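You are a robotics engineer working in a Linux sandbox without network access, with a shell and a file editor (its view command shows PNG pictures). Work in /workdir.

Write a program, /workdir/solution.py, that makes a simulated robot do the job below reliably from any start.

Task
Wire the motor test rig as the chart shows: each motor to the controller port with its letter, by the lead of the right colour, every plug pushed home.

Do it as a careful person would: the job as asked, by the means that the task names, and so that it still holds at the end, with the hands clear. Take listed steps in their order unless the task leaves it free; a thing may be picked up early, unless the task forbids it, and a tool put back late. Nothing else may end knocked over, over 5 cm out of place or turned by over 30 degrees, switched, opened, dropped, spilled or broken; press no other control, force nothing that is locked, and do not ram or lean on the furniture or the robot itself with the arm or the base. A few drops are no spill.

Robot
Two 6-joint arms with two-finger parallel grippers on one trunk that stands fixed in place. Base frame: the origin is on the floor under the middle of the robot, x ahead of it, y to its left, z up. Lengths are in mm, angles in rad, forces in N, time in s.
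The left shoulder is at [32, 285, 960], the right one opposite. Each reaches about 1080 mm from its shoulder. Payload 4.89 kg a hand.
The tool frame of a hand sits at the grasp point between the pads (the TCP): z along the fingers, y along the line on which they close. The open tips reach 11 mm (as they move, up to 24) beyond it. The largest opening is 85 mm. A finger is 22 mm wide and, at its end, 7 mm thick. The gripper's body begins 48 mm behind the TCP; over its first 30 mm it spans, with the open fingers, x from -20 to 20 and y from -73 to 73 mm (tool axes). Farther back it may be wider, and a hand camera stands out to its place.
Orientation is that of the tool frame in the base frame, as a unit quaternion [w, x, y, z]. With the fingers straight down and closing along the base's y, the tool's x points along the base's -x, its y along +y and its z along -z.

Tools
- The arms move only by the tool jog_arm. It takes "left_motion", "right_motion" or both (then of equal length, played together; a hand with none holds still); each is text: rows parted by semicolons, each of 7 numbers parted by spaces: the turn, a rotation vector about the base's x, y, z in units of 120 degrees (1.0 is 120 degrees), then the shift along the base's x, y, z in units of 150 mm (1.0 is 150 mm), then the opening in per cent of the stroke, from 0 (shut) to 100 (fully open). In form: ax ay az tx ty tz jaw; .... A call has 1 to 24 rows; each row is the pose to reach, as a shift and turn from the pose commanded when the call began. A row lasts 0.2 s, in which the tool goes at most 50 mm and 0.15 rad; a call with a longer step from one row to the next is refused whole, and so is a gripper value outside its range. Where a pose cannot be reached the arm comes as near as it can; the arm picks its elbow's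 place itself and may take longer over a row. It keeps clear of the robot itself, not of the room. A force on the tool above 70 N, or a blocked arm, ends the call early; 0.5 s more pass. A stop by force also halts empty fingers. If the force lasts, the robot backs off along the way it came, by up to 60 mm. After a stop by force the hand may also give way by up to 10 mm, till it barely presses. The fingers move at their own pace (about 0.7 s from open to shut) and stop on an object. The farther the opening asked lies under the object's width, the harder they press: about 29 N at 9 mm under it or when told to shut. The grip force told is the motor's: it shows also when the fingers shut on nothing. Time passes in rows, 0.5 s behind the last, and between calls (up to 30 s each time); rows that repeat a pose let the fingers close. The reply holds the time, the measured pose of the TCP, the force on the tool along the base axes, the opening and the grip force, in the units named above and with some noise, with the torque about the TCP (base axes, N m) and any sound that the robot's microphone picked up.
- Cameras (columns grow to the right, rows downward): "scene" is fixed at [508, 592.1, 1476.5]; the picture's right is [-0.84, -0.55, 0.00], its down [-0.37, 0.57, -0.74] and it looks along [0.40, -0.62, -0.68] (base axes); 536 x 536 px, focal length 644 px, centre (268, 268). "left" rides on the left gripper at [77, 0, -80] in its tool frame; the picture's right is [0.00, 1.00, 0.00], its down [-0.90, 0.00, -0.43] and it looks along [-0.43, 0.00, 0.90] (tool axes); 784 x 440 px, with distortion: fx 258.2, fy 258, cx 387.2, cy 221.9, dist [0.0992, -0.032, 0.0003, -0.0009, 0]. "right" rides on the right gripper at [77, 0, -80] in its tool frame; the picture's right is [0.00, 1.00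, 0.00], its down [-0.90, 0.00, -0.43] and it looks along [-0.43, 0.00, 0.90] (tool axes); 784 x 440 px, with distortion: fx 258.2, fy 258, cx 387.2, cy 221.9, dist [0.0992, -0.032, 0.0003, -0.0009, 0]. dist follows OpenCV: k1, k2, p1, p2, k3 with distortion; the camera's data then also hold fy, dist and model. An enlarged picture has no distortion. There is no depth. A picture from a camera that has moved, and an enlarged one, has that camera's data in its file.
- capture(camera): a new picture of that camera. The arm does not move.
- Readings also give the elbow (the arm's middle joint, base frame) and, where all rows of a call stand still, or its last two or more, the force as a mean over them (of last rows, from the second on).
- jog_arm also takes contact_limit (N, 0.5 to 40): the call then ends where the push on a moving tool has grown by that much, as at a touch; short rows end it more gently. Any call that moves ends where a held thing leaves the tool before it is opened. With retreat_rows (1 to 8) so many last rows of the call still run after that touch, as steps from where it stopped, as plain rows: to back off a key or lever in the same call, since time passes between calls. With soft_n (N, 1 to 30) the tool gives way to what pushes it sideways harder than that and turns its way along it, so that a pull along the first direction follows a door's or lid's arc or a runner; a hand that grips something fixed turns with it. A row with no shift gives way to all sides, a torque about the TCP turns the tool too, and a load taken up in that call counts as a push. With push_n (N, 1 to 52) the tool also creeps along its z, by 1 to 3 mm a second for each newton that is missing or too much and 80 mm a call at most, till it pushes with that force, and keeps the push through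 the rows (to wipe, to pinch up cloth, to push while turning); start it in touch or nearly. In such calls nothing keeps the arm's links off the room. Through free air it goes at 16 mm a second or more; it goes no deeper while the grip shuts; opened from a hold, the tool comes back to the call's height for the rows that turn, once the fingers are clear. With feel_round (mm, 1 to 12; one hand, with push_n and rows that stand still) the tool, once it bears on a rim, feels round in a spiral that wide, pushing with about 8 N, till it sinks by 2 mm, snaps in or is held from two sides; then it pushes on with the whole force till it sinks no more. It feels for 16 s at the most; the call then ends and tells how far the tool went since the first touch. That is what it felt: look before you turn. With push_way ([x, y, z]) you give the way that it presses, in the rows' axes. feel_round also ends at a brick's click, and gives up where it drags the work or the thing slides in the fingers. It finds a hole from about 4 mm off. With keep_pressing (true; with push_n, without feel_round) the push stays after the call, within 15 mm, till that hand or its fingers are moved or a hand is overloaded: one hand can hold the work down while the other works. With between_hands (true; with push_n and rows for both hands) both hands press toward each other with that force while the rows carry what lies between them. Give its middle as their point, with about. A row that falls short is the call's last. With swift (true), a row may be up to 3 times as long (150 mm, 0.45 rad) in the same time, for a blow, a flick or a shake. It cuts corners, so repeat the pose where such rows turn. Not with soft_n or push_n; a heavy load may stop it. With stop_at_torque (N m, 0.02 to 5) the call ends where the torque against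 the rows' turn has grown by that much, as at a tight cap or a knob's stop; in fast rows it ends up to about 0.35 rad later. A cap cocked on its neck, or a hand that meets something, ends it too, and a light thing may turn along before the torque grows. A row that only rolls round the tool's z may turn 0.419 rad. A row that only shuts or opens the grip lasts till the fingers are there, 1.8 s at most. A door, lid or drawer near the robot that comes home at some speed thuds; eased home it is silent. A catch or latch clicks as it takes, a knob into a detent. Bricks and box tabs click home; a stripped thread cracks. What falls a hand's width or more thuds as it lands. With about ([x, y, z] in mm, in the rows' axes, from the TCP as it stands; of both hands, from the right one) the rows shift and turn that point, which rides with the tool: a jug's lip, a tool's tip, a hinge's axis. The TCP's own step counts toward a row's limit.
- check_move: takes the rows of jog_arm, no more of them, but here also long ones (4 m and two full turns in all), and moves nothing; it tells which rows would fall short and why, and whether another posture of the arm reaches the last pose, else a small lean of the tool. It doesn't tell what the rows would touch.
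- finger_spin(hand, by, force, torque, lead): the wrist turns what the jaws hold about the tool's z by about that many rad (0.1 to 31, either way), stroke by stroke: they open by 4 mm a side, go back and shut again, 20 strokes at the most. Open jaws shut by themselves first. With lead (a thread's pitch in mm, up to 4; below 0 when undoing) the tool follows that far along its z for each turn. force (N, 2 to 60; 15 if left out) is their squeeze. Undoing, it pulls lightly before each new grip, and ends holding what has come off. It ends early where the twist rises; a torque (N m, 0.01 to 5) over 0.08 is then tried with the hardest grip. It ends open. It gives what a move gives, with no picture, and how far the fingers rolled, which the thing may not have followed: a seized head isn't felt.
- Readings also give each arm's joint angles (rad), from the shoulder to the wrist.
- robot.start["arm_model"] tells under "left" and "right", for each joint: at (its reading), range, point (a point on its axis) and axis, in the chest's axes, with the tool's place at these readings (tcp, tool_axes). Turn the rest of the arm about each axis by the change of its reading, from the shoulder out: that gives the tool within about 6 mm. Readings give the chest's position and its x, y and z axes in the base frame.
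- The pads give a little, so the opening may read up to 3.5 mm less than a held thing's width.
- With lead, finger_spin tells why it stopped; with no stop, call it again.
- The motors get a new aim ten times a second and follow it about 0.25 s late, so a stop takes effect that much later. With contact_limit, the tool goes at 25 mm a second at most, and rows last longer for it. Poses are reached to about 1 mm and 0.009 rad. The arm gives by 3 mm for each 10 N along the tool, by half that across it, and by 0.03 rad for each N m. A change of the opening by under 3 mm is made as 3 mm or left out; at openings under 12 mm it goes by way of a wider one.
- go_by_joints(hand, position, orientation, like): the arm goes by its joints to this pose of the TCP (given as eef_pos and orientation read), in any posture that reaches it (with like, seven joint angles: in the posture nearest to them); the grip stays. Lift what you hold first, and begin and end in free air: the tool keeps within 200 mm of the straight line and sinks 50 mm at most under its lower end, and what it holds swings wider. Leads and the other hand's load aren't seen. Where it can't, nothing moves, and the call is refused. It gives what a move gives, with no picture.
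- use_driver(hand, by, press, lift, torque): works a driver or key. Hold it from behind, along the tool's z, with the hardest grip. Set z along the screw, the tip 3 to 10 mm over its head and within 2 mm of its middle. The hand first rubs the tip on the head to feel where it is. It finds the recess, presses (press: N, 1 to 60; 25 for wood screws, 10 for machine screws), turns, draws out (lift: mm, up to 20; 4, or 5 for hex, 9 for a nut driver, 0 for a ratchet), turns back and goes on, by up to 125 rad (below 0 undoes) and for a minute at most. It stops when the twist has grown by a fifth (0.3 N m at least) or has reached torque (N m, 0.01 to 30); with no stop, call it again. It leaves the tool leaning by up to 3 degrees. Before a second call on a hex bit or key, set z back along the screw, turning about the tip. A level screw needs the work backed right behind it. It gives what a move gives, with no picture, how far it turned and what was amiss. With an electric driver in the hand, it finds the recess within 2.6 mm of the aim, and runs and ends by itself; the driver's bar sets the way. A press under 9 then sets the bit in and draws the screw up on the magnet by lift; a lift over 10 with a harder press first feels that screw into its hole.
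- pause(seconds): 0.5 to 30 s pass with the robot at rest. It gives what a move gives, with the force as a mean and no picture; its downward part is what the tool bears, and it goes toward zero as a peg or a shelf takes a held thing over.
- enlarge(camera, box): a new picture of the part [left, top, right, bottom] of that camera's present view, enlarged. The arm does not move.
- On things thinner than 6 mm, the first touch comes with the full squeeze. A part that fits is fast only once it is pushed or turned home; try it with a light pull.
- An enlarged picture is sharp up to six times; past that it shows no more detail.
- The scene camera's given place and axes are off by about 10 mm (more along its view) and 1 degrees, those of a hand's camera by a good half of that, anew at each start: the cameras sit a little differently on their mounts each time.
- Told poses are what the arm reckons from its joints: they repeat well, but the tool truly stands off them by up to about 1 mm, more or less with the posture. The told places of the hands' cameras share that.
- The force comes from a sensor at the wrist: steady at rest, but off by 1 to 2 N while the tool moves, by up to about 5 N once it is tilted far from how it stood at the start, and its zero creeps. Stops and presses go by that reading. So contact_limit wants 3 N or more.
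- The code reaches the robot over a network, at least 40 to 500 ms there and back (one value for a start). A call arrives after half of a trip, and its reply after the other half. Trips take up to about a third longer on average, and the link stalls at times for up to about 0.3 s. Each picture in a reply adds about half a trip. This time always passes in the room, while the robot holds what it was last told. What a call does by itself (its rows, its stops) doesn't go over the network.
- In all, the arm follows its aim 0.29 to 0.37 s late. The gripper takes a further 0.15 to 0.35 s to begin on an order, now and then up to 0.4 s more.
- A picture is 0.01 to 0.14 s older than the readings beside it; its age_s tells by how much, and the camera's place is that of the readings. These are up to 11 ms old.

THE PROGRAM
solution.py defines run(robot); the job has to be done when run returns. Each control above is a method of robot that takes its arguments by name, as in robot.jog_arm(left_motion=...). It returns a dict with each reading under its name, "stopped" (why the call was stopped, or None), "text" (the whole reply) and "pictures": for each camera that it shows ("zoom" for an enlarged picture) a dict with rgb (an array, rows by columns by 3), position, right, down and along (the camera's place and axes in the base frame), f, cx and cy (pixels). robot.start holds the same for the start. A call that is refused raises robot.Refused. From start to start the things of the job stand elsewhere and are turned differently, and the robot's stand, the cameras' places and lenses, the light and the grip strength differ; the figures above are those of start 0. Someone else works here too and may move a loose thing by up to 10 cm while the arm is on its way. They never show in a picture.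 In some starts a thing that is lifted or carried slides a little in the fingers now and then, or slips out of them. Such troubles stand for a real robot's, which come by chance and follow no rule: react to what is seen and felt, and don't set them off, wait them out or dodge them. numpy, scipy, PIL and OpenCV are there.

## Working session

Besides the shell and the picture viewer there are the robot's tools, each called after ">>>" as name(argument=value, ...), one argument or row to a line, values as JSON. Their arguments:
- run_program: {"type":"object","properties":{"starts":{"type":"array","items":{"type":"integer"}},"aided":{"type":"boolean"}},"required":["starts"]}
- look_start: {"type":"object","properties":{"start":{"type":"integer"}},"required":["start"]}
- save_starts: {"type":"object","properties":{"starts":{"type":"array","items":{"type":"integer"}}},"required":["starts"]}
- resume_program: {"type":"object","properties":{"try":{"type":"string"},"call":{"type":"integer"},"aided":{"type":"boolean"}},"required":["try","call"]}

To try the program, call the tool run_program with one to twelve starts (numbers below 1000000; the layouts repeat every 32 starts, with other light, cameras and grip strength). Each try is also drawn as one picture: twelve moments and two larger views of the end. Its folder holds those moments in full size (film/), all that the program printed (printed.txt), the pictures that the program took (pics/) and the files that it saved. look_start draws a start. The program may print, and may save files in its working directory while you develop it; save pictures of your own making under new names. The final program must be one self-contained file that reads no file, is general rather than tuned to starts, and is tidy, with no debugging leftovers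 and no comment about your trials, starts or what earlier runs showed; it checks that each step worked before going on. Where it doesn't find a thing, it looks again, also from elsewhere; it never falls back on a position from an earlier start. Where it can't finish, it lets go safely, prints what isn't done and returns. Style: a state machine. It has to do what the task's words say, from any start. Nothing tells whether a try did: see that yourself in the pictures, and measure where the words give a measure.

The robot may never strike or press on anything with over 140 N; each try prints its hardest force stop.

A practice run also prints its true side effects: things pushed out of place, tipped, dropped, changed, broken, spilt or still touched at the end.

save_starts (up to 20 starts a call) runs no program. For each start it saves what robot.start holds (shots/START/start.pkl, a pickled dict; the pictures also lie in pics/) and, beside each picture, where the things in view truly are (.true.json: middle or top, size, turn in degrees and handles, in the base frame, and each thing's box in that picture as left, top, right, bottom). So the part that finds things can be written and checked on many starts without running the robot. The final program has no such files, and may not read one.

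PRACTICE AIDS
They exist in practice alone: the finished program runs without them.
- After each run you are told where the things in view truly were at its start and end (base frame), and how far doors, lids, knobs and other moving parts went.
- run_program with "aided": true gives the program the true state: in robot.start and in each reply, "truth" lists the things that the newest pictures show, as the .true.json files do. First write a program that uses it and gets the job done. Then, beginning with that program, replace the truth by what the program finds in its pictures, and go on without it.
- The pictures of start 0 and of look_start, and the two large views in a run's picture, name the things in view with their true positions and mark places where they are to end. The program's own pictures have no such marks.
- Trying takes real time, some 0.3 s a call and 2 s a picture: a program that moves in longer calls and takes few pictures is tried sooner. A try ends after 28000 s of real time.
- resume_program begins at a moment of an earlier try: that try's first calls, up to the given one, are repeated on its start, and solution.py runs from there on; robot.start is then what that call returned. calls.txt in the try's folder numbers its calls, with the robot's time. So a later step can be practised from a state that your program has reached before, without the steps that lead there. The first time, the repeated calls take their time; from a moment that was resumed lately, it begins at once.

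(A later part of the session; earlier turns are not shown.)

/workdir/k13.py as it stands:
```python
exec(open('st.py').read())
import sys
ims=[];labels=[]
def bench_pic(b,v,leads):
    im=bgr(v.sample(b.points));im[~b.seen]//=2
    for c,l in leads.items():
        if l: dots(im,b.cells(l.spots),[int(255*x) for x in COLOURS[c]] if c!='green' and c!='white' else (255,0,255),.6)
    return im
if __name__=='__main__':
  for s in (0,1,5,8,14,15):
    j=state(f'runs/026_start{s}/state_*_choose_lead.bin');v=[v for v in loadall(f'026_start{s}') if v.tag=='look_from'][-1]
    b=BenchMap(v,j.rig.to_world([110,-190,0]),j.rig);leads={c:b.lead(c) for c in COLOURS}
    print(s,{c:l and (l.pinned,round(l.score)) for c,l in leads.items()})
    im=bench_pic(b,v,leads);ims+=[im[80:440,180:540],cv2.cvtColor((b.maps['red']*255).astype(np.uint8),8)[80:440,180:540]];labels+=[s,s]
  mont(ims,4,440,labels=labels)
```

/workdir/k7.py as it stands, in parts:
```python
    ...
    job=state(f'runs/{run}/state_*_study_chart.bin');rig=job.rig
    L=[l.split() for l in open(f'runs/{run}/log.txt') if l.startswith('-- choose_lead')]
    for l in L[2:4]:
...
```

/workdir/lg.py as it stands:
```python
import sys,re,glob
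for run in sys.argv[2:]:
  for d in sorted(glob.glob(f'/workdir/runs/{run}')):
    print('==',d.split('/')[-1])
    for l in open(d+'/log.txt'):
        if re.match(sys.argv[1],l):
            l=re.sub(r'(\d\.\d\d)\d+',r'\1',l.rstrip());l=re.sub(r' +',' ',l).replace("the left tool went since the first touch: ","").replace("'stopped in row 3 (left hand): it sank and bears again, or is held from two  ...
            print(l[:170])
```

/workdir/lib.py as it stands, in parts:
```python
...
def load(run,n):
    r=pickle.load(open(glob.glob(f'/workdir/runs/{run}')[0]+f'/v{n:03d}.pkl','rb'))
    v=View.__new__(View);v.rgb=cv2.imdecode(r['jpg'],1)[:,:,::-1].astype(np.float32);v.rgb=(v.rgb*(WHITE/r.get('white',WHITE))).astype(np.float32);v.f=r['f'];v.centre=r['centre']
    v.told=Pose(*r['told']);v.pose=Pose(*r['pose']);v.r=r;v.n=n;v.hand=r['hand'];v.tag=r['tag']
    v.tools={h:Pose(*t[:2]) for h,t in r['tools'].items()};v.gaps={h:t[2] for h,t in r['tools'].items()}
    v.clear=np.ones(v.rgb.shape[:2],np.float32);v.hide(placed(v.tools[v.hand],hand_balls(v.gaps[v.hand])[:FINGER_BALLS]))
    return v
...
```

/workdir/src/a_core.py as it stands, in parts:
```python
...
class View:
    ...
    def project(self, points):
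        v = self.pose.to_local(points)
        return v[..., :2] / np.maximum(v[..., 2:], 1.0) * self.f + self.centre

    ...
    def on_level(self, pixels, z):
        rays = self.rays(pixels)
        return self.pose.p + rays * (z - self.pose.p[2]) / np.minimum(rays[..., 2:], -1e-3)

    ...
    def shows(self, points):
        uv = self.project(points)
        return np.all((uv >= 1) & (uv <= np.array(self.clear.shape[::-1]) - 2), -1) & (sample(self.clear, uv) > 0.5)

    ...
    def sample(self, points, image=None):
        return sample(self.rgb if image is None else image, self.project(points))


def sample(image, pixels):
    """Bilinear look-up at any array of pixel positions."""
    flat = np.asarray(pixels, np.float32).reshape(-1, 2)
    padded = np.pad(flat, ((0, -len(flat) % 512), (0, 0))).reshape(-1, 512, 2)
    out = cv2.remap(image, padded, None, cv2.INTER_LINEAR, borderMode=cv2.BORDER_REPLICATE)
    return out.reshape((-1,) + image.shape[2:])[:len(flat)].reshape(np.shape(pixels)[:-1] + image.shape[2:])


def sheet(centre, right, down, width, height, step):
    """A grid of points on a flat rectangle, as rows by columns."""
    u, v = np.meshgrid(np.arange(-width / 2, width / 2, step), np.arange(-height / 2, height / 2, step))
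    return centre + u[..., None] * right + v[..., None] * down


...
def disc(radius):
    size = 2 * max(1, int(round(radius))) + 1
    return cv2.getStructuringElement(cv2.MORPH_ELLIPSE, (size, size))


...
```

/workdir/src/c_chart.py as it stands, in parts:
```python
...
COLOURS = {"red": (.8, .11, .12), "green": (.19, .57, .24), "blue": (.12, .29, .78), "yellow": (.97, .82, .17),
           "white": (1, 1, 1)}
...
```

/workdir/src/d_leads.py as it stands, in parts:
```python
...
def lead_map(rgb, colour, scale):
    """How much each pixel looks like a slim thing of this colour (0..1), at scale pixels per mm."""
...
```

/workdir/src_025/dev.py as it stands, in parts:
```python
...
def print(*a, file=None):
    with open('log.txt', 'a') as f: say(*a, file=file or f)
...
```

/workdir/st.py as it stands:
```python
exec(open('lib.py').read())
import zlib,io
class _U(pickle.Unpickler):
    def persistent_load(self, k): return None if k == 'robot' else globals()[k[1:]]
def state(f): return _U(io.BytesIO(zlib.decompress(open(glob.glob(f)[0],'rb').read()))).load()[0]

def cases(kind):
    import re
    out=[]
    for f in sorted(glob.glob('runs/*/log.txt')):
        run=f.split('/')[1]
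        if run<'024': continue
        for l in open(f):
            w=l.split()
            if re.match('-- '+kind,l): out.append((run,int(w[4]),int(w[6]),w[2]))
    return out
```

>>> run_program(
  starts=[3,7,8,9,10,11,12,15,20,28],
)

```text
start 3: the program ran to its end; ended at 96 s after 47 calls; force stops 0; side effects: none; picture: runs/027_start3/film.png
truly, at the start (base frame, mm): red lead middle [835.0, 6.0, 754.0]; red plug middle [927.0, 7.0, 755.0], turned -42.0 degrees; red plug middle [924.0, -10.0, 755.0], turned -179.0 degrees; green lead middle [861.0, -41.0, 753.0]; green plug middle [949.0, -69.0, 755.0], turned -113.0 degrees; green plug middle [934.0, -100.0, 755.0], turned -57.0 degrees; blue lead middle [743.0, -135.0, 752.0]; blue plug middle [836.0, -129.0, 755.0], turned -7.0 degrees; blue plug middle [832.0, -163.0, 755.0], turned -4.0 degrees; yellow lead middle [904.0, -261.0, 752.0]; yellow plug middle [985.0, -216.0, 755.0], turned 23.0 degrees; yellow plug middle [996.0, -248.0, 755.0], turned 17.0 degrees; white lead middle [727.0, -273.0, 752.0]; white plug middle [820.0, -261.0, 755.0], turned 1.0 degrees; white plug middle [818.0, -295.0, 755.0], turned -5.0 degrees; motor test rig middle [810.0, 187.0, 783.0], turned -85.0 degrees
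truly, at the end (base frame, mm): red lead middle [863.0, -473.0, 776.0]; red plug middle [842.0, -385.0, 758.0], turned -88.0 degrees; red plug middle [883.0, -380.0, 780.0], turned -90.0 degrees; green lead middle [848.0, -682.0, 783.0]; green plug middle [865.0, -525.0, 788.0], turned 166.0 degrees; green plug middle [910.0, -822.0, 760.0], turned 161.0 degrees; blue lead middle [743.0, -135.0, 752.0]; blue plug middle [836.0, -129.0, 755.0], turned -7.0 degrees; blue plug middle [832.0, -163.0, 755.0], turned -4.0 degrees; yellow lead middle [904.0, -263.0, 752.0]; yellow plug middle [985.0, -216.0, 755.0], turned 19.0 degrees; yellow plug middle [996.0, -248.0, 755.0], turned 136.0 degrees; white lead middle [727.0, -273.0, 752.0]; white plug middle [820.0, -261.0, 755.0], turned 1.0 degrees; white plug middle [818.0, -295.0, 755.0], turned -5.0 degrees; laptop lid middle [1002.0, -582.0, 776.0], turned to -0.0 degrees (shut 0.0, open 115.0)
truly, parts that move: laptop lid turns from 0 (shut) to 115 (open) degrees: -0 at the start, -0 to -0 on the way, -0 at the end
SETBACK green a pose is out of the right arm's reach

start 7: the program ran to its end; ended at 164 s after 81 calls; force stops 0; side effects: mr green lead is still touched; picture: runs/027_start7/film.png
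truly, at the start (base frame, mm): red lead middle [824.0, 157.0, 753.0]; red plug middle [911.0, 124.0, 755.0], turned 113.0 degrees; red plug middle [893.0, 95.0, 755.0], turned 17.0 degrees; green lead middle [864.0, -24.0, 753.0]; green plug middle [917.0, 60.0, 755.0], turned 49.0 degrees; green plug middle [960.0, -4.0, 755.0], turned -154.0 degrees; blue lead middle [941.0, -43.0, 754.0]; blue plug middle [1035.0, -62.0, 755.0], turned -104.0 degrees; blue plug middle [1014.0, -98.0, 755.0], turned -115.0 degrees; yellow lead middle [789.0, -114.0, 752.0]; yellow plug middle [879.0, -119.0, 755.0], turned -23.0 degrees; yellow plug middle [879.0, -135.0, 755.0], turned -15.0 degrees; white lead middle [822.0, -165.0, 752.0]; white plug middle [915.0, -172.0, 755.0], turned -26.0 degrees; white plug middle [906.0, -205.0, 755.0], turned -8.0 degrees; motor test rig middle [896.0, 327.0, 784.0], turned -94.0 degrees
truly, at the end (base frame, mm): red lead middle [759.0, -33.0, 754.0]; red plug middle [804.0, 78.0, 755.0], turned 165.0 degrees; red plug middle [841.0, -151.0, 759.0], turned -112.0 degrees; green lead middle [889.0, -48.0, 1021.0]; green plug middle [867.0, -145.0, 1032.0], turned -6.0 degrees; green plug middle [885.0, -53.0, 888.0], turned -14.0 degrees; blue lead middle [929.0, -38.0, 752.0]; blue plug middle [1020.0, -62.0, 755.0], turned -30.0 degrees; blue plug middle [1004.0, -92.0, 755.0], turned 143.0 degrees; yellow lead middle [789.0, -114.0, 752.0]; yellow plug middle [879.0, -119.0, 755.0], turned -21.0 degrees; yellow plug middle [879.0, -135.0, 755.0], turned -16.0 degrees; white lead middle [822.0, -165.0, 752.0]; white plug middle [915.0, -172.0, 755.0], turned -23.0 degrees; white plug middle [906.0, -205.0, 755.0], turned -10.0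 degrees; motor test rig middle [896.0, 327.0, 783.0], turned -94.0 degrees
SETBACK green a pose is out of the right arm's reach

start 8: the program ran to its end; ended at 282 s after 143 calls; force stops 0; side effects: none; picture: runs/027_start8/film.png
truly, at the start (base frame, mm): red lead middle [787.0, 115.0, 752.0]; red plug middle [875.0, 143.0, 755.0], turned 39.0 degrees; red plug middle [879.0, 110.0, 755.0], turned 11.0 degrees; green lead middle [752.0, -4.0, 752.0]; green plug middle [838.0, 32.0, 755.0], turned 5.0 degrees; green plug middle [845.0, -2.0, 755.0], turned 18.0 degrees; blue lead middle [850.0, -64.0, 752.0]; blue plug middle [942.0, -77.0, 755.0], turned -18.0 degrees; blue plug middle [931.0, -109.0, 755.0], turned -15.0 degrees; yellow lead middle [787.0, -125.0, 752.0]; yellow plug middle [876.0, -154.0, 755.0], turned -25.0 degrees; yellow plug middle [860.0, -184.0, 755.0], turned -30.0 degrees; white lead middle [820.0, -222.0, 752.0]; white plug middle [913.0, -219.0, 755.0], turned -15.0 degrees; white plug middle [908.0, -252.0, 755.0], turned -2.0 degrees; motor test rig middle [715.0, 235.0, 784.0], turned -80.0 degrees
truly, at the end (base frame, mm): red lead middle [628.0, -732.0, 754.0]; red plug middle [694.0, -823.0, 756.0], turned -169.0 degrees; red plug middle [710.0, -632.0, 762.0], turned -111.0 degrees; green lead middle [805.0, -801.0, 767.0]; green plug middle [851.0, -880.0, 758.0], turned -155.0 degrees; green plug middle [815.0, -892.0, 758.0], turned -172.0 degrees; blue lead middle [850.0, -64.0, 752.0]; blue plug middle [942.0, -77.0, 755.0], turned -18.0 degrees; blue plug middle [931.0, -109.0, 755.0], turned -15.0 degrees; yellow lead middle [766.0, -793.0, 767.0]; yellow plug middle [822.0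, -865.0, 758.0], turned -145.0 degrees; yellow plug middle [802.0, -877.0, 758.0], turned -158.0 degrees; white lead middle [637.0, -706.0, 756.0]; white plug middle [703.0, -605.0, 757.0], turned -75.0 degrees; white plug middle [722.0, -791.0, 755.0], turned -107.0 degrees; usb stick middle [950.0, 30.0, 803.0], turned -90.0 degrees
truly, parts that move: laptop lid turns from 0 (shut) to 115 (open) degrees: -0 at the start, -0 to -0 on the way, -0 at the end

start 9: the program ran to its end; ended at 80 s after 42 calls; force stops 0; side effects: mr green lead is still touched; picture: runs/027_start9/film.png
truly, at the start (base frame, mm): red lead middle [835.0, 22.0, 754.0]; red plug middle [924.0, 52.0, 755.0], turned -55.0 degrees; red plug middle [926.0, 23.0, 755.0], turned -167.0 degrees; green lead middle [784.0, -17.0, 754.0]; green plug middle [873.0, -33.0, 755.0], turned -14.0 degrees; green plug middle [871.0, -50.0, 755.0], turned 60.0 degrees; blue lead middle [729.0, -151.0, 752.0]; blue plug middle [802.0, -94.0, 755.0], turned 23.0 degrees; blue plug middle [818.0, -124.0, 755.0], turned 3.0 degrees; yellow lead middle [861.0, -128.0, 752.0]; yellow plug middle [941.0, -74.0, 755.0], turned 15.0 degrees; yellow plug middle [947.0, -108.0, 755.0], turned 7.0 degrees; white lead middle [866.0, -228.0, 752.0]; white plug middle [959.0, -218.0, 755.0], turned -11.0 degrees; white plug middle [956.0, -252.0, 755.0], turned 2.0 degrees; motor test rig middle [844.0, 262.0, 783.0], turned -90.0 degrees
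truly, at the end (base frame, mm): red lead middle [878.0, -1.0, 830.0]; red plug middle [919.0, 47.0, 760.0], turned -135.0 degrees; red plug middle [933.0, 20.0, 761.0], turned -136.0 degrees; green lead middle [838.0, -48.0, 1014.0]; green plug middle [852.0, -20.0, 871.0], turned 163.0 degrees; green plug middle [808.0, -154.0, 1037.0], turned 165.0 degrees; blue lead middle [729.0, -151.0, 752.0]; blue plug middle [802.0, -94.0, 755.0], turned 23.0 degrees; blue plug middle [818.0, -124.0, 755.0], turned 3.0 degrees; yellow lead middle [861.0, -128.0, 752.0]; yellow plug middle [941.0, -74.0, 755.0], turned 15.0 degrees; yellow plug middle [947.0, -108.0, 755.0], turned 7.0 degrees; white lead middle [866.0, -228.0, 752.0]; white plug middle [959.0, -218.0, 755.0], turned -11.0 degrees; white plug middle [956.0, -252.0, 755.0], turned 2.0 degrees; motor test rig middle [844.0, 262.0, 783.0], turned -90.0 degrees
SETBACK green a pose is out of the right arm's reach

start 10: the program ran to its end; ended at 220 s after 120 calls; force stops 0; side effects: none; picture: runs/027_start10/film.png
truly, at the start (base frame, mm): red lead middle [679.0, -13.0, 752.0]; red plug middle [762.0, 30.0, 755.0], turned 14.0 degrees; red plug middle [772.0, -2.0, 755.0], turned 28.0 degrees; green lead middle [731.0, -73.0, 753.0]; green plug middle [831.0, -60.0, 755.0], turned 71.0 degrees; green plug middle [805.0, -137.0, 763.0], turned -80.0 degrees; blue lead middle [814.0, -113.0, 754.0]; blue plug middle [875.0, -42.0, 755.0], turned -52.0 degrees; blue plug middle [895.0, -69.0, 755.0], turned -9.0 degrees; yellow lead middle [882.0, -161.0, 754.0]; yellow plug middle [971.0, -184.0, 755.0], turned 67.0 degrees; yellow plug middle [960.0, -214.0, 755.0],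 turned 53.0 degrees; white lead middle [881.0, -237.0, 752.0]; white plug middle [967.0, -273.0, 755.0], turned -39.0 degrees; white plug middle [949.0, -301.0, 755.0], turned -26.0 degrees; motor test rig middle [786.0, 212.0, 783.0], turned -93.0 degrees
truly, at the end (base frame, mm): red lead middle [683.0, -751.0, 759.0]; red plug middle [760.0, -647.0, 757.0], turned -10.0 degrees; red plug middle [750.0, -818.0, 760.0], turned -4.0 degrees; green lead middle [835.0, -733.0, 780.0]; green plug middle [913.0, -830.0, 758.0], turned -51.0 degrees; green plug middle [894.0, -624.0, 785.0], turned -134.0 degrees; blue lead middle [768.0, -771.0, 767.0]; blue plug middle [781.0, -682.0, 775.0], turned 162.0 degrees; blue plug middle [780.0, -681.0, 759.0], turned 164.0 degrees; yellow lead middle [814.0, -740.0, 773.0]; yellow plug middle [879.0, -617.0, 785.0], turned -127.0 degrees; yellow plug middle [851.0, -876.0, 756.0], turned 108.0 degrees; white lead middle [710.0, -735.0, 761.0]; white plug middle [775.0, -856.0, 756.0], turned -48.0 degrees; white plug middle [756.0, -603.0, 757.0], turned -180.0 degrees; laptop lid middle [952.0, -582.0, 776.0], turned to -0.0 degrees (shut 0.0, open 115.0)
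truly, parts that move: laptop lid turns from 0 (shut) to 115 (open) degrees: -0 at the start, -0 to -0 on the way, -0 at the end

start 11: the program ran to its end; ended at 73 s after 42 calls; force stops 0; side effects: mr green lead is still touched; picture: runs/027_start11/film.png
truly, at the start (base frame, mm): red lead middle [783.0, 78.0, 754.0]; red plug middle [870.0, 43.0, 755.0], turned -89.0 degrees; red plug middle [850.0, 14.0, 755.0], turned 147.0 degrees; green lead middle [840.0, 9.0, 753.0]; green plug middle [933.0, -14.0, 755.0], turned -82.0 degrees; green plug middle [905.0, -63.0, 758.0], turned -129.0 degrees; blue lead middle [938.0, -117.0, 752.0]; blue plug middle [1030.0, -128.0, 755.0], turned -21.0 degrees; blue plug middle [1020.0, -160.0, 755.0], turned -11.0 degrees; yellow lead middle [916.0, -51.0, 752.0]; yellow plug middle [1008.0, -37.0, 755.0], turned -8.0 degrees; yellow plug middle [1007.0, -72.0, 755.0], turned 112.0 degrees; white lead middle [818.0, -267.0, 752.0]; white plug middle [898.0, -219.0, 755.0], turned 14.0 degrees; white plug middle [910.0, -251.0, 755.0], turned 27.0 degrees; motor test rig middle [868.0, 272.0, 783.0], turned -90.0 degrees
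truly, at the end (base frame, mm): red lead middle [781.0, 54.0, 752.0]; red plug middle [872.0, 41.0, 755.0], turned -26.0 degrees; red plug middle [867.0, 25.0, 755.0], turned 14.0 degrees; green lead middle [859.0, -46.0, 1026.0]; green plug middle [858.0, -51.0, 892.0], turned 167.0 degrees; green plug middle [831.0, -153.0, 1058.0], turned 164.0 degrees; blue lead middle [938.0, -117.0, 752.0]; blue plug middle [1030.0, -128.0, 755.0], turned -21.0 degrees; blue plug middle [1020.0, -160.0, 755.0], turned -11.0 degrees; yellow lead middle [915.0, -51.0, 752.0]; yellow plug middle [1008.0, -37.0, 755.0], turned -3.0 degrees; yellow plug middle [1007.0, -72.0, 755.0], turned 7.0 degrees; white lead middle [818.0, -267.0, 752.0]; white plug middle [898.0, -219.0, 755.0], turned 14.0 degrees; white plug middle [910.0, -251.0, 755.0], turned 27.0 degrees; motor test rig middle [868.0, 272.0, 783.0], turned -90.0 degrees
SETBACK green a pose is out of the right arm's reach

start 12: the program ran to its end; ended at 79 s after 47 calls; force stops 0; side effects: none; picture: runs/027_start12/film.png
truly, at the start (base frame, mm): red lead middle [850.0, 58.0, 752.0]; red plug middle [943.0, 52.0, 755.0], turned -17.0 degrees; red plug middle [934.0, 19.0, 755.0], turned 0.0 degrees; green lead middle [878.0, -13.0, 752.0]; green plug middle [971.0, -24.0, 755.0], turned -24.0 degrees; green plug middle [961.0, -54.0, 755.0], turned -16.0 degrees; blue lead middle [820.0, -72.0, 753.0]; blue plug middle [910.0, -86.0, 755.0], turned 161.0 degrees; blue plug middle [904.0, -114.0, 755.0], turned -1.0 degrees; yellow lead middle [945.0, -84.0, 752.0]; yellow plug middle [1038.0, -86.0, 755.0], turned -12.0 degrees; yellow plug middle [1032.0, -119.0, 755.0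], turned -22.0 degrees; white lead middle [864.0, -259.0, 753.0]; white plug middle [944.0, -213.0, 755.0], turned -65.0 degrees; white plug middle [957.0, -244.0, 755.0], turned -131.0 degrees; motor test rig middle [830.0, 272.0, 783.0], turned -102.0 degrees
truly, at the end (base frame, mm): red lead middle [850.0, 58.0, 752.0]; red plug middle [943.0, 52.0, 755.0], turned -17.0 degrees; red plug middle [934.0, 19.0, 755.0], turned 0.0 degrees; green lead middle [900.0, -789.0, 754.0]; green plug middle [952.0, -865.0, 755.0], turned 112.0 degrees; green plug middle [918.0, -882.0, 755.0], turned 118.0 degrees; blue lead middle [820.0, -72.0, 753.0]; blue plug middle [910.0, -86.0, 755.0], turned 161.0 degrees; blue plug middle [904.0, -114.0, 755.0], turned -4.0 degrees; yellow lead middle [945.0, -84.0, 752.0]; yellow plug middle [1038.0, -86.0, 755.0], turned -11.0 degrees; yellow plug middle [1032.0, -119.0, 755.0], turned -6.0 degrees; white lead middle [864.0, -259.0, 753.0]; white plug middle [944.0, -213.0, 755.0], turned -65.0 degrees; white plug middle [957.0, -244.0, 755.0], turned -131.0 degrees; laptop lid middle [1002.0, -532.0, 776.0], turned to -0.0 degrees (shut 0.0, open 115.0)
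truly, parts that move: laptop lid turns from 0 (shut) to 115 (open) degrees: -0 at the start, -0 to -0 on the way, -0 at the end
SETBACK green a pose is out of the right arm's reach

start 15: the program ran to its end; ended at 172 s after 85 calls; force stops 0; side effects: none; picture: runs/027_start15/film.png
truly, at the start (base frame, mm): red lead middle [884.0, 33.0, 752.0]; red plug middle [971.0, 3.0, 755.0], turned -32.0 degrees; red plug middle [955.0, -27.0, 755.0], turned -35.0 degrees; green lead middle [843.0, -56.0, 752.0]; green plug middle [934.0, -77.0, 755.0], turned -31.0 degrees; green plug middle [920.0, -108.0, 755.0], turned -15.0 degrees; blue lead middle [970.0, -216.0, 752.0]; blue plug middle [1059.0, -189.0, 755.0], turned 10.0 degrees; blue plug middle [1062.0, -223.0, 755.0], turned 17.0 degrees; yellow lead middle [851.0, -233.0, 753.0]; yellow plug middle [931.0, -180.0, 755.0], turned 18.0 degrees; yellow plug middle [946.0, -228.0, 755.0], turned -165.0 degrees; white lead middle [754.0, -325.0, 752.0]; white plug middle [847.0, -314.0, 755.0], turned -10.0 degrees; white plug middle [845.0, -348.0, 755.0], turned 3.0 degrees; motor test rig middle [805.0, 152.0, 784.0], turned -104.0 degrees
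truly, at the end (base frame, mm): red lead middle [730.0, -293.0, 773.0]; red plug middle [725.0, -432.0, 759.0], turned 178.0 degrees; red plug middle [726.0, -173.0, 756.0], turned 91.0 degrees; green lead middle [875.0, -762.0, 783.0]; green plug middle [890.0, -853.0, 774.0], turned 129.0 degrees; blue lead middle [970.0, -216.0, 752.0]; blue plug middle [1059.0, -189.0, 755.0], turned 10.0 degrees; blue plug middle [1062.0, -223.0, 755.0], turned 17.0 degrees; yellow lead middle [851.0, -234.0, 753.0]; yellow plug middle [931.0, -180.0, 755.0], turned 28.0 degrees; yellow plug middle [946.0, -228.0, 755.0], turned -165.0 degrees; white lead middle [754.0, -326.0, 752.0]; white plug middle [847.0, -314.0, 755.0], turned 5.0 degrees; white plug middle [845.0, -348.0, 755.0], turned 16.0 degrees; laptop lid middle [1002.0, -632.0, 776.0], turned to -0.0 degrees (shut 0.0, open 115.0); laptop middle [1002.0, -632.0, 760.0], turned -90.0 degrees
truly, parts that move: laptop lid turns from 0 (shut) to 115 (open) degrees: -0 at the start, -0 to -0 on the way, -0 at the end
SETBACK green a pose is out of the right arm's reach

start 20: the program ran to its end; ended at 73 s after 42 calls; force stops 0; side effects: mr green lead is still touched; picture: runs/027_start20/film.png
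truly, at the start (base frame, mm): red lead middle [784.0, 70.0, 752.0]; red plug middle [872.0, 39.0, 755.0], turned -32.0 degrees; red plug middle [855.0, 10.0, 755.0], turned -15.0 degrees; green lead middle [888.0, -19.0, 754.0]; green plug middle [941.0, 60.0, 755.0], turned 116.0 degrees; green plug middle [977.0, 19.0, 755.0], turned 128.0 degrees; blue lead middle [889.0, -60.0, 754.0]; blue plug middle [981.0, -59.0, 755.0], turned 172.0 degrees; blue plug middle [979.0, -76.0, 755.0], turned 25.0 degrees; yellow lead middle [987.0, -132.0, 752.0]; yellow plug middle [1073.0, -168.0, 755.0], turned -41.0 degrees; yellow plug middle [1055.0, -196.0, 755.0], turned -14.0 degrees; white lead middle [913.0, -238.0, 752.0]; white plug middle [1003.0, -210.0, 755.0], turned 0.0 degrees; white plug middle [1006.0, -244.0, 755.0], turned 13.0 degrees; motor test rig middle [870.0, 262.0, 783.0], turned -80.0 degrees
truly, at the end (base frame, mm): red lead middle [784.0, 70.0, 752.0]; red plug middle [872.0, 39.0, 755.0], turned -32.0 degrees; red plug middle [855.0, 10.0, 755.0], turned -15.0 degrees; green lead middle [854.0, -36.0, 995.0]; green plug middle [875.0, -22.0, 846.0], turned -151.0 degrees; green plug middle [843.0, -134.0, 1045.0], turned 135.0 degrees; blue lead middle [850.0, -24.0, 851.0]; blue plug middle [830.0, -50.0, 762.0], turned -107.0 degrees; blue plug middle [864.0, -18.0, 763.0], turned -109.0 degrees; yellow lead middle [987.0, -132.0, 752.0]; yellow plug middle [1073.0, -168.0, 755.0], turned -39.0 degrees; yellow plug middle [1055.0, -196.0, 755.0], turned -19.0 degrees; white lead middle [913.0, -238.0, 752.0]; white plug middle [1003.0, -210.0, 755.0], turned 0.0 degrees; white plug middle [1006.0, -244.0, 755.0], turned 13.0 degrees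; motor test rig middle [870.0, 262.0, 783.0], turned -80.0 degrees
SETBACK green a pose is out of the right arm's reach

start 28: the program ran to its end; ended at 293 s after 145 calls; force stops 0; side effects: none; picture: runs/027_start28/film.png
truly, at the start (base frame, mm): red lead middle [806.0, 43.0, 752.0]; red plug middle [891.0, 6.0, 755.0], turned -43.0 degrees; red plug middle [872.0, -22.0, 755.0], turned 149.0 degrees; green lead middle [722.0, -80.0, 752.0]; green plug middle [813.0, -57.0, 755.0], turned -3.0 degrees; green plug middle [815.0, -91.0, 755.0], turned 10.0 degrees; blue lead middle [844.0, -177.0, 753.0]; blue plug middle [929.0, -139.0, 755.0], turned -5.0 degrees; blue plug middle [932.0, -155.0, 755.0], turned -154.0 degrees; yellow lead middle [865.0, -206.0, 754.0]; yellow plug middle [962.0, -215.0, 755.0], turned -89.0 degrees; yellow plug middle [934.0, -272.0, 755.0], turned -148.0 degrees; white lead middle [727.0, -291.0, 752.0]; white plug middle [816.0, -261.0, 755.0], turned 2.0 degrees; white plug middle [821.0, -295.0, 755.0], turned 15.0 degrees; motor test rig middle [768.0, 200.0, 784.0], turned -93.0 degrees
truly, at the end (base frame, mm): red lead middle [753.0, -743.0, 769.0]; red plug middle [740.0, -644.0, 756.0], turned 130.0 degrees; red plug middle [777.0, -868.0, 758.0], turned 29.0 degrees; green lead middle [837.0, -761.0, 771.0]; green plug middle [889.0, -630.0, 788.0], turned 154.0 degrees; green plug middle [894.0, -889.0, 756.0], turned 35.0 degrees; blue lead middle [825.0, -142.0, 752.0]; blue plug middle [918.0, -137.0, 755.0], turned -14.0 degrees; blue plug middle [914.0, -156.0, 755.0], turned 50.0 degrees; yellow lead middle [732.0, -775.0, 753.0]; yellow plug middle [781.0,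 -650.0, 757.0], turned 59.0 degrees; yellow plug middle [805.0, -890.0, 755.0], turned -51.0 degrees; white lead middle [702.0, -726.0, 756.0]; white plug middle [755.0, -854.0, 755.0], turned 126.0 degrees; white plug middle [757.0, -600.0, 757.0], turned 151.0 degrees; usb stick middle [1000.0, -20.0, 803.0], turned -90.0 degrees
truly, parts that move: laptop lid turns from 0 (shut) to 115 (open) degrees: -0 at the start, -0 to -0 on the way, -0 at the end
```

```bash
cd /workdir && python3 lg.py '^(lead|lay|draw)' '027_*' | tr '\n' ' ' | sed 's/==/\n/g' | cut -c1-420; cat > k14.py <<'E'
exec(open('k13.py').read().split("if __name__")[0])
import re
ims=[];labels=[]
for s,c in ((3,'green'),(9,'green'),(10,'green'),(10,'yellow'),(20,'green'),(7,'green'),(11,'green')):
    run=f'027_start{s}'
    n=[int(l.split()[6]) for l in open(f'runs/{run}/log.txt') if l.startswith('-- pick_cord '+c)][0]
    j=state(f'runs/{run}/state_*_choose_lead.bin')
    v=load(run,n-1);tgt=load(run,n).r['target']
    pts=sheet(np.r_[tgt[:2]-[10,0],752],-Y,-X,300,280,.6);im=bgr(v.sample(pts));cv2.circle(im,(250,233-17),9,(255,0,255),1)
    ims+=[im]+[bgr(load(run,n+k)) for k in (1,2)];labels+=[f'{s} {c}','left','right']
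ims=[cv2.resize(i,(round(i.shape[1]*300/i.shape[0]),300),interpolation=cv2.INTER_AREA) for i in ims]
rows=[np.hstack(ims[k:k+3]) for k in range(0,len(ims),3)];w=min(r.shape[1] for r in rows)
for r,l in zip(rows,labels[::3]): cv2.putText(r,l,(4,16),0,.55,(255,0,255),2)
cv2.imwrite('v/a.jpg',np.vstack([r[:,:w] for r in rows]))
E
python3 k14.py
```

```text
 027_start10 lead 274 set() {'white', 'red', 'yellow', 'blue'} False lead 210 {'blue'} {'white', 'blue'} False lead 214 {'blue'} {'white', 'blue'} False lead 194 set() set() False lead 247 set() {'white', 'red', 'yellow', 'green'} False 
 027_start11 lead 167 set() {'white', 'yellow', 'red'} False 
 027_start12 lead 255 set() {'white', 'yellow'} False 
 027_start15 draw [ 150. -340. 190.] 29.99 lay [ 30.95 -237.73 292.23] [ 74.65 -476.01 37.23] 53.07 lead 254 set() {'white'} False 
 027_start20 lead 265 {'blue'} {'white', 'blue'} False 
 027_start28 draw [ 150. -340. 190.] 29.99 lay [ -40.39 -197.8 293.13] [ 42.63 -425.38 38.13] 33.71 lead 118 {'red'} {'yellow', 'white', 'red'} False lead 191 {'blue'} {'blue', 'white'} False lead 173 set() {'white'} False lead 184 set() set() False lead 246 set() {'white'} False 
 027_start3 lead 146 set() {'red', 'white', 'yellow'} False 
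 027_start7 draw [ 150. -340. 190.] 40.00 lay [ -78.58 -172.6 292.25] [ -11.48 -405.37 37.25] 50.11 lead 240 {'blue'} {'white', 'blue'} False 
 027_start8 draw [ 150. -340. 190.] 19.99 lay [ -78.49 -189.86 292.25] [ -53.32 -430.8 37.25] 5.0 lead 280 set() {'red', 'white'} False lead 185 set() {'white'} False lead 258 set() {'white'} False lead 177 set() set() False lead 272 set() {'white'} False 
 027_start9 lead 258 set() {'red', 'white', 'yellow'} False 
```

View /workdir/v/a.jpg

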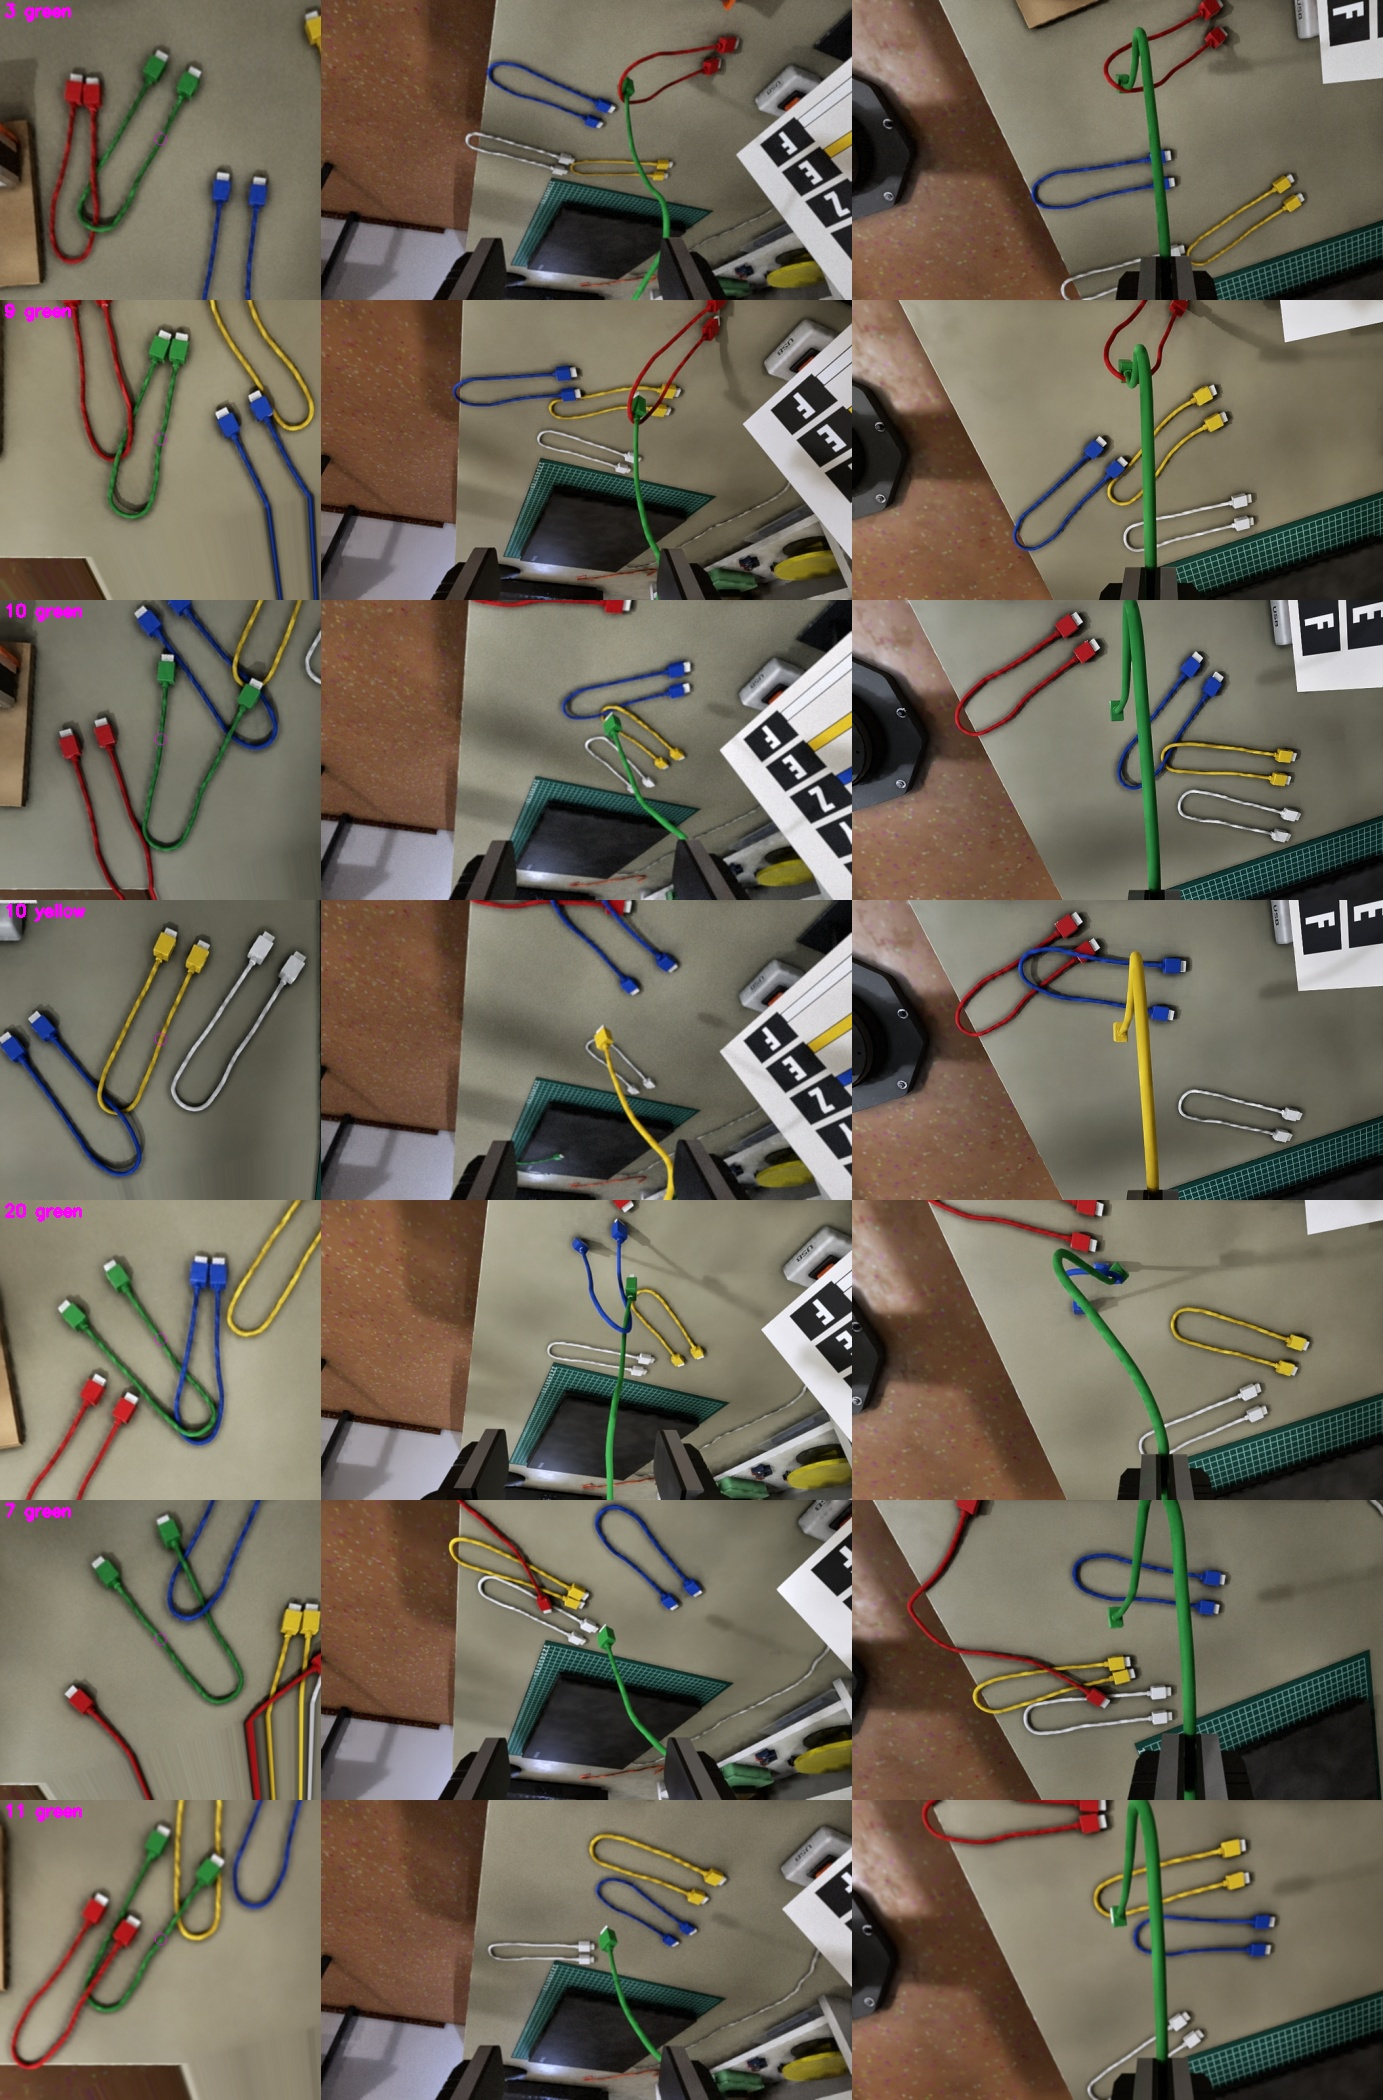

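```bash
cd /workdir && cat > k15.py <<'E'
exec(open('st.py').read())
from scipy.spatial import cKDTree
def carve(views, colour, points):
    for view in views:
        scale = view.scale(points.mean(0)) if len(points) else 1
        tint = cv2.dilate(lead_map(view.rgb, colour, scale), disc(2 * scale))
        points = points[view.shows(points) & (view.sample(points, tint) > 0.5)] if len(points) else points
    return points
for f in sorted(glob.glob('runs/027*/log.txt')):
    run=f.split('/')[1]
    for l in open(f):
        if l.startswith('-- lift_lead'):
            c=l.split()[2];n=int(l.split()[6]);V=[load(run,n),load(run,n+1)];top=V[0].tools['right'].p
            grid=np.r_[top[:2]+[0,30],750]+np.mgrid[-170:170:4,-170:170:4,4:260:4].reshape(3,-1).T
            t=time.time();own=carve(V,c,grid);own=own[own[:,2]>800];out=[]
            for o in COLOURS:
                if o==c: continue
                P=carve(V,o,grid)
                if not len(P): continue
                near=P[cKDTree(own).query(P)[0]<22]
                if len(near): out.append(f"{o} high {np.sum(P[:,2]>795)} near {len(near)} at {(near.mean(0)-top).round()} feet {(P[P[:,2]<790].mean(0)-near.mean(0)).round()}")
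            print(run,c,len(own),(own[own[:,2].argmin()]-top).round(),out,round(time.time()-t,1))
E
python3 k15.py 2>&1 | grep -v -i warn
```

```text
  if len(near): out.append(f"{o} high {np.sum(P[:,2]>795)} near {len(near)} at {(near.mean(0)-top).round()} feet {(P[P[:,2]<790].mean(0)-near.mean(0)).round()}")
  ret = um.true_divide(
027_start10 green 769 [  38.  -36. -296.] ['blue high 275 near 50 at [  26.   -4. -280.] feet [ 49.  -3. -56.]', 'yellow high 441 near 21 at [  55.  -22. -274.] feet [ 62. -50. -59.]', 'white high 2921 near 450 at [  37.   -1. -225.] feet [ -18.  -60. -107.]'] 0.5
027_start10 yellow 869 [  30.  -52. -289.] ['white high 2410 near 74 at [  26.   41. -157.] feet [ -17.  -97. -174.]'] 0.5
027_start10 red 940 [  30.  -60. -276.] ['blue high 1215 near 522 at [   5.  -42. -201.] feet [nan nan nan]', 'white high 3114 near 339 at [   5.  -35. -179.] feet [  23.  -67. -154.]'] 0.5
027_start10 white 2333 [  34.  -40. -296.] [] 0.5
027_start11 green 945 [  42.  -68. -297.] ['white high 1973 near 296 at [  27.   19. -205.] feet [  -7.  -95. -128.]'] 0.5
027_start12 green 988 [  46.  -80. -297.] ['white high 1888 near 324 at [  35.   25. -184.] feet [   5. -117. -146.]'] 0.5
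027_start15 green 706 [  26.  -16. -296.] ['yellow high 497 near 2 at [  26.   80. -158.] feet [  96. -194. -175.]', 'white high 1945 near 41 at [  22.   76. -158.] feet [ -16. -101. -173.]'] 0.5
027_start20 green 252 [  34.   52. -281.] ['blue high 237 near 194 at [  12.   62. -233.] feet [ -7. -10. -98.]', 'white high 2123 near 402 at [   2.   69. -185.] feet [  35. -163. -148.]'] 0.5
027_start28 green 1158 [  38. -108. -297.] ['blue high 148 near 7 at [  52.  -62. -282.] feet [ 73. -22. -53.]', 'yellow high 324 near 141 at [  51.  -71. -285.] feet [ 37. -36. -49.]', 'white high 1551 near 177 at [  38.  -59. -226.] feet [-112.    4. -107.]'] 0.5
027_start28 yellow 985 [  42.  -68. -297.] ['blue high 203 near 53 at [  40.  -26. -283.] feet [ 75. -35. -51.]', 'white high 1650 near 288 at [  25.  -13. -247.] feet [-72. -33. -87.]'] 0.5
027_start28 red 540 [  26.  -16. -285.] ['blue high 156 near 14 at [  29.  -22. -279.] feet [ 91. -36. -55.]', 'white high 1452 near 16 at [  -4.   50. -215.] feet [ -85.  -92. -120.]'] 0.5
027_start28 white 2382 [  34.  -44. -297.] ['blue high 177 near 55 at [  33.  -28. -287.] feet [ 83. -31. -47.]'] 0.5
027_start3 green 575 [  42.   12. -296.] ['red high 377 near 215 at [  26.   52. -262.] feet [ 99.  18. -66.]', 'yellow high 337 near 51 at [  26.   47. -233.] feet [ 127. -181.  -90.]', 'white high 1990 near 1 at [  38.   64. -136.] feet [-109. -121. -198.]'] 0.5
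027_start7 green 923 [  58.  -84. -296.] ['white high 2002 near 135 at [  42.  -66. -276.] feet [-73.  -8. -57.]'] 0.5
027_start8 green 1055 [  38.  -80. -296.] ['white high 1760 near 271 at [  36.    5. -209.] feet [   2.  -96. -125.]'] 0.5
027_start8 yellow 1112 [  42.  -80. -296.] ['white high 1033 near 36 at [  46.  -56. -261.] feet [-27. -29. -74.]'] 0.5
027_start8 red 839 [  30.  -60. -297.] ['white high 1077 near 8 at [  50.  -86. -283.] feet [-20.  -7. -53.]'] 0.5
027_start8 white 1441 [-146.   -8. -296.] ['blue high 206 near 7 at [  83.   54. -266.] feet [ 37. -30. -71.]'] 0.5
027_start9 green 701 [  50.   20. -284.] ['red high 364 near 182 at [  30.   66. -226.] feet [  64.   16. -105.]', 'yellow high 372 near 78 at [  47.   35. -253.] feet [ 23. -64. -81.]', 'white high 1924 near 5 at [  29.   13. -183.] feet [ -33. -100. -150.]'] 0.5
```

```bash
cd /workdir && cat > k15.py <<'E'
exec(open('st.py').read())
from scipy.spatial import cKDTree
def aloft(views, colour, points, level):
    middle = points.mean(0)
    tints = [cv2.dilate(lead_map(v.rgb, colour, v.scale(middle)), disc(2 * v.scale(middle))) for v in views]
    for view, tint in zip(views, tints):
        points = points[view.shows(points) & (view.sample(points, tint) > 0.5)]
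        if not len(points): return points
    keep = np.ones(len(points), bool)
    for (view, _), (other, tint) in itertools.permutations(zip(views, tints), 2):
        below = view.on_level(view.project(points), level)
        keep &= ~(other.shows(below) & (other.sample(below, cv2.dilate(tint, disc(2))) > 0.3))
    return points[keep]
for f in sorted(glob.glob('runs/027*/log.txt')):
    run=f.split('/')[1]
    for l in open(f):
        if l.startswith('-- lift_lead'):
            c=l.split()[2];n=int(l.split()[6]);V=[load(run,n),load(run,n+1)];top=V[0].tools['right'].p
            grid=np.r_[top[:2]+[15,40],750]+np.mgrid[-130:130:4,-130:130:4,30:200:4].reshape(3,-1).T
            t=time.time();own=aloft(V,c,grid,753);out=[]
            for o in COLOURS:
                if o==c: continue
                P=aloft(V,o,grid,753)
                if not len(P): continue
                near=P[cKDTree(own).query(P)[0]<22]
                if len(P)>10: out.append(f"{o} {len(P)} near {len(near)} slope {np.cov(P.T)[2,:2]/P[:,2].var()}")
            print(run,c,len(own),(own[own[:,2].argmin()]-top).round(),out,round(time.time()-t,1))
E
python3 k15.py 2>&1 | grep -v -i warn
```

```text
027_start10 green 711 [  41.  -26. -298.] ['white 120 near 79 slope [-0.02  0.52]'] 0.4
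027_start10 yellow 800 [  29.  -50. -287.] ['blue 32 near 0 slope [-0.27  0.13]', 'white 75 near 6 slope [0.29 0.01]'] 0.3
027_start10 red 675 [  29.  -70. -278.] ['blue 947 near 396 slope [0.05 0.11]', 'white 278 near 151 slope [0.12 0.43]'] 0.3
027_start10 white 816 [  37.  -38. -310.] [] 0.3
027_start11 green 850 [  45.  -74. -307.] ['white 78 near 41 slope [-0.13  0.3 ]'] 0.4
027_start12 green 922 [  49.  -86. -311.] ['white 42 near 17 slope [-0.45  0.07]'] 0.4
027_start15 green 753 [  37.  -38. -318.] ['white 341 near 5 slope [-0.36 -1.16]'] 0.4
027_start20 green 208 [  33.   50. -283.] ['blue 61 near 28 slope [0.06 0.16]', 'white 298 near 157 slope [-0.16  0.09]'] 0.4
027_start28 green 904 [  41.  -90. -295.] ['red 187 near 0 slope [0.04 0.23]'] 0.4
027_start28 yellow 911 [  49.  -58. -307.] ['red 187 near 0 slope [0.02 0.23]', 'white 86 near 41 slope [-0.69  0.23]'] 0.3
027_start28 red 489 [  25.  -14. -283.] [] 0.4
027_start28 white 773 [  45.  -66. -319.] [] 0.3
027_start3 green 423 [  53.   14. -318.] ['red 382 near 196 slope [-0.82  0.06]', 'yellow 44 near 39 slope [-0.33  0.58]', 'white 11 near 0 slope [0.21 1.11]'] 0.4
027_start7 green 372 [  73.  -74. -310.] ['white 24 near 2 slope [-0.93  0.69]'] 0.3
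027_start8 green 1013 [  49.  -90. -318.] [] 0.4
027_start8 yellow 1042 [  45.  -86. -310.] [] 0.4
027_start8 red 286 [   9.    6. -279.] [] 0.4
027_start8 white 577 [  53.  -34. -314.] [] 0.4
027_start9 green 606 [  53.   18. -290.] ['red 268 near 159 slope [-0.56 -0.11]', 'yellow 40 near 15 slope [-0.55  0.99]', 'white 43 near 0 slope [-0.11  1.06]'] 0.4
```

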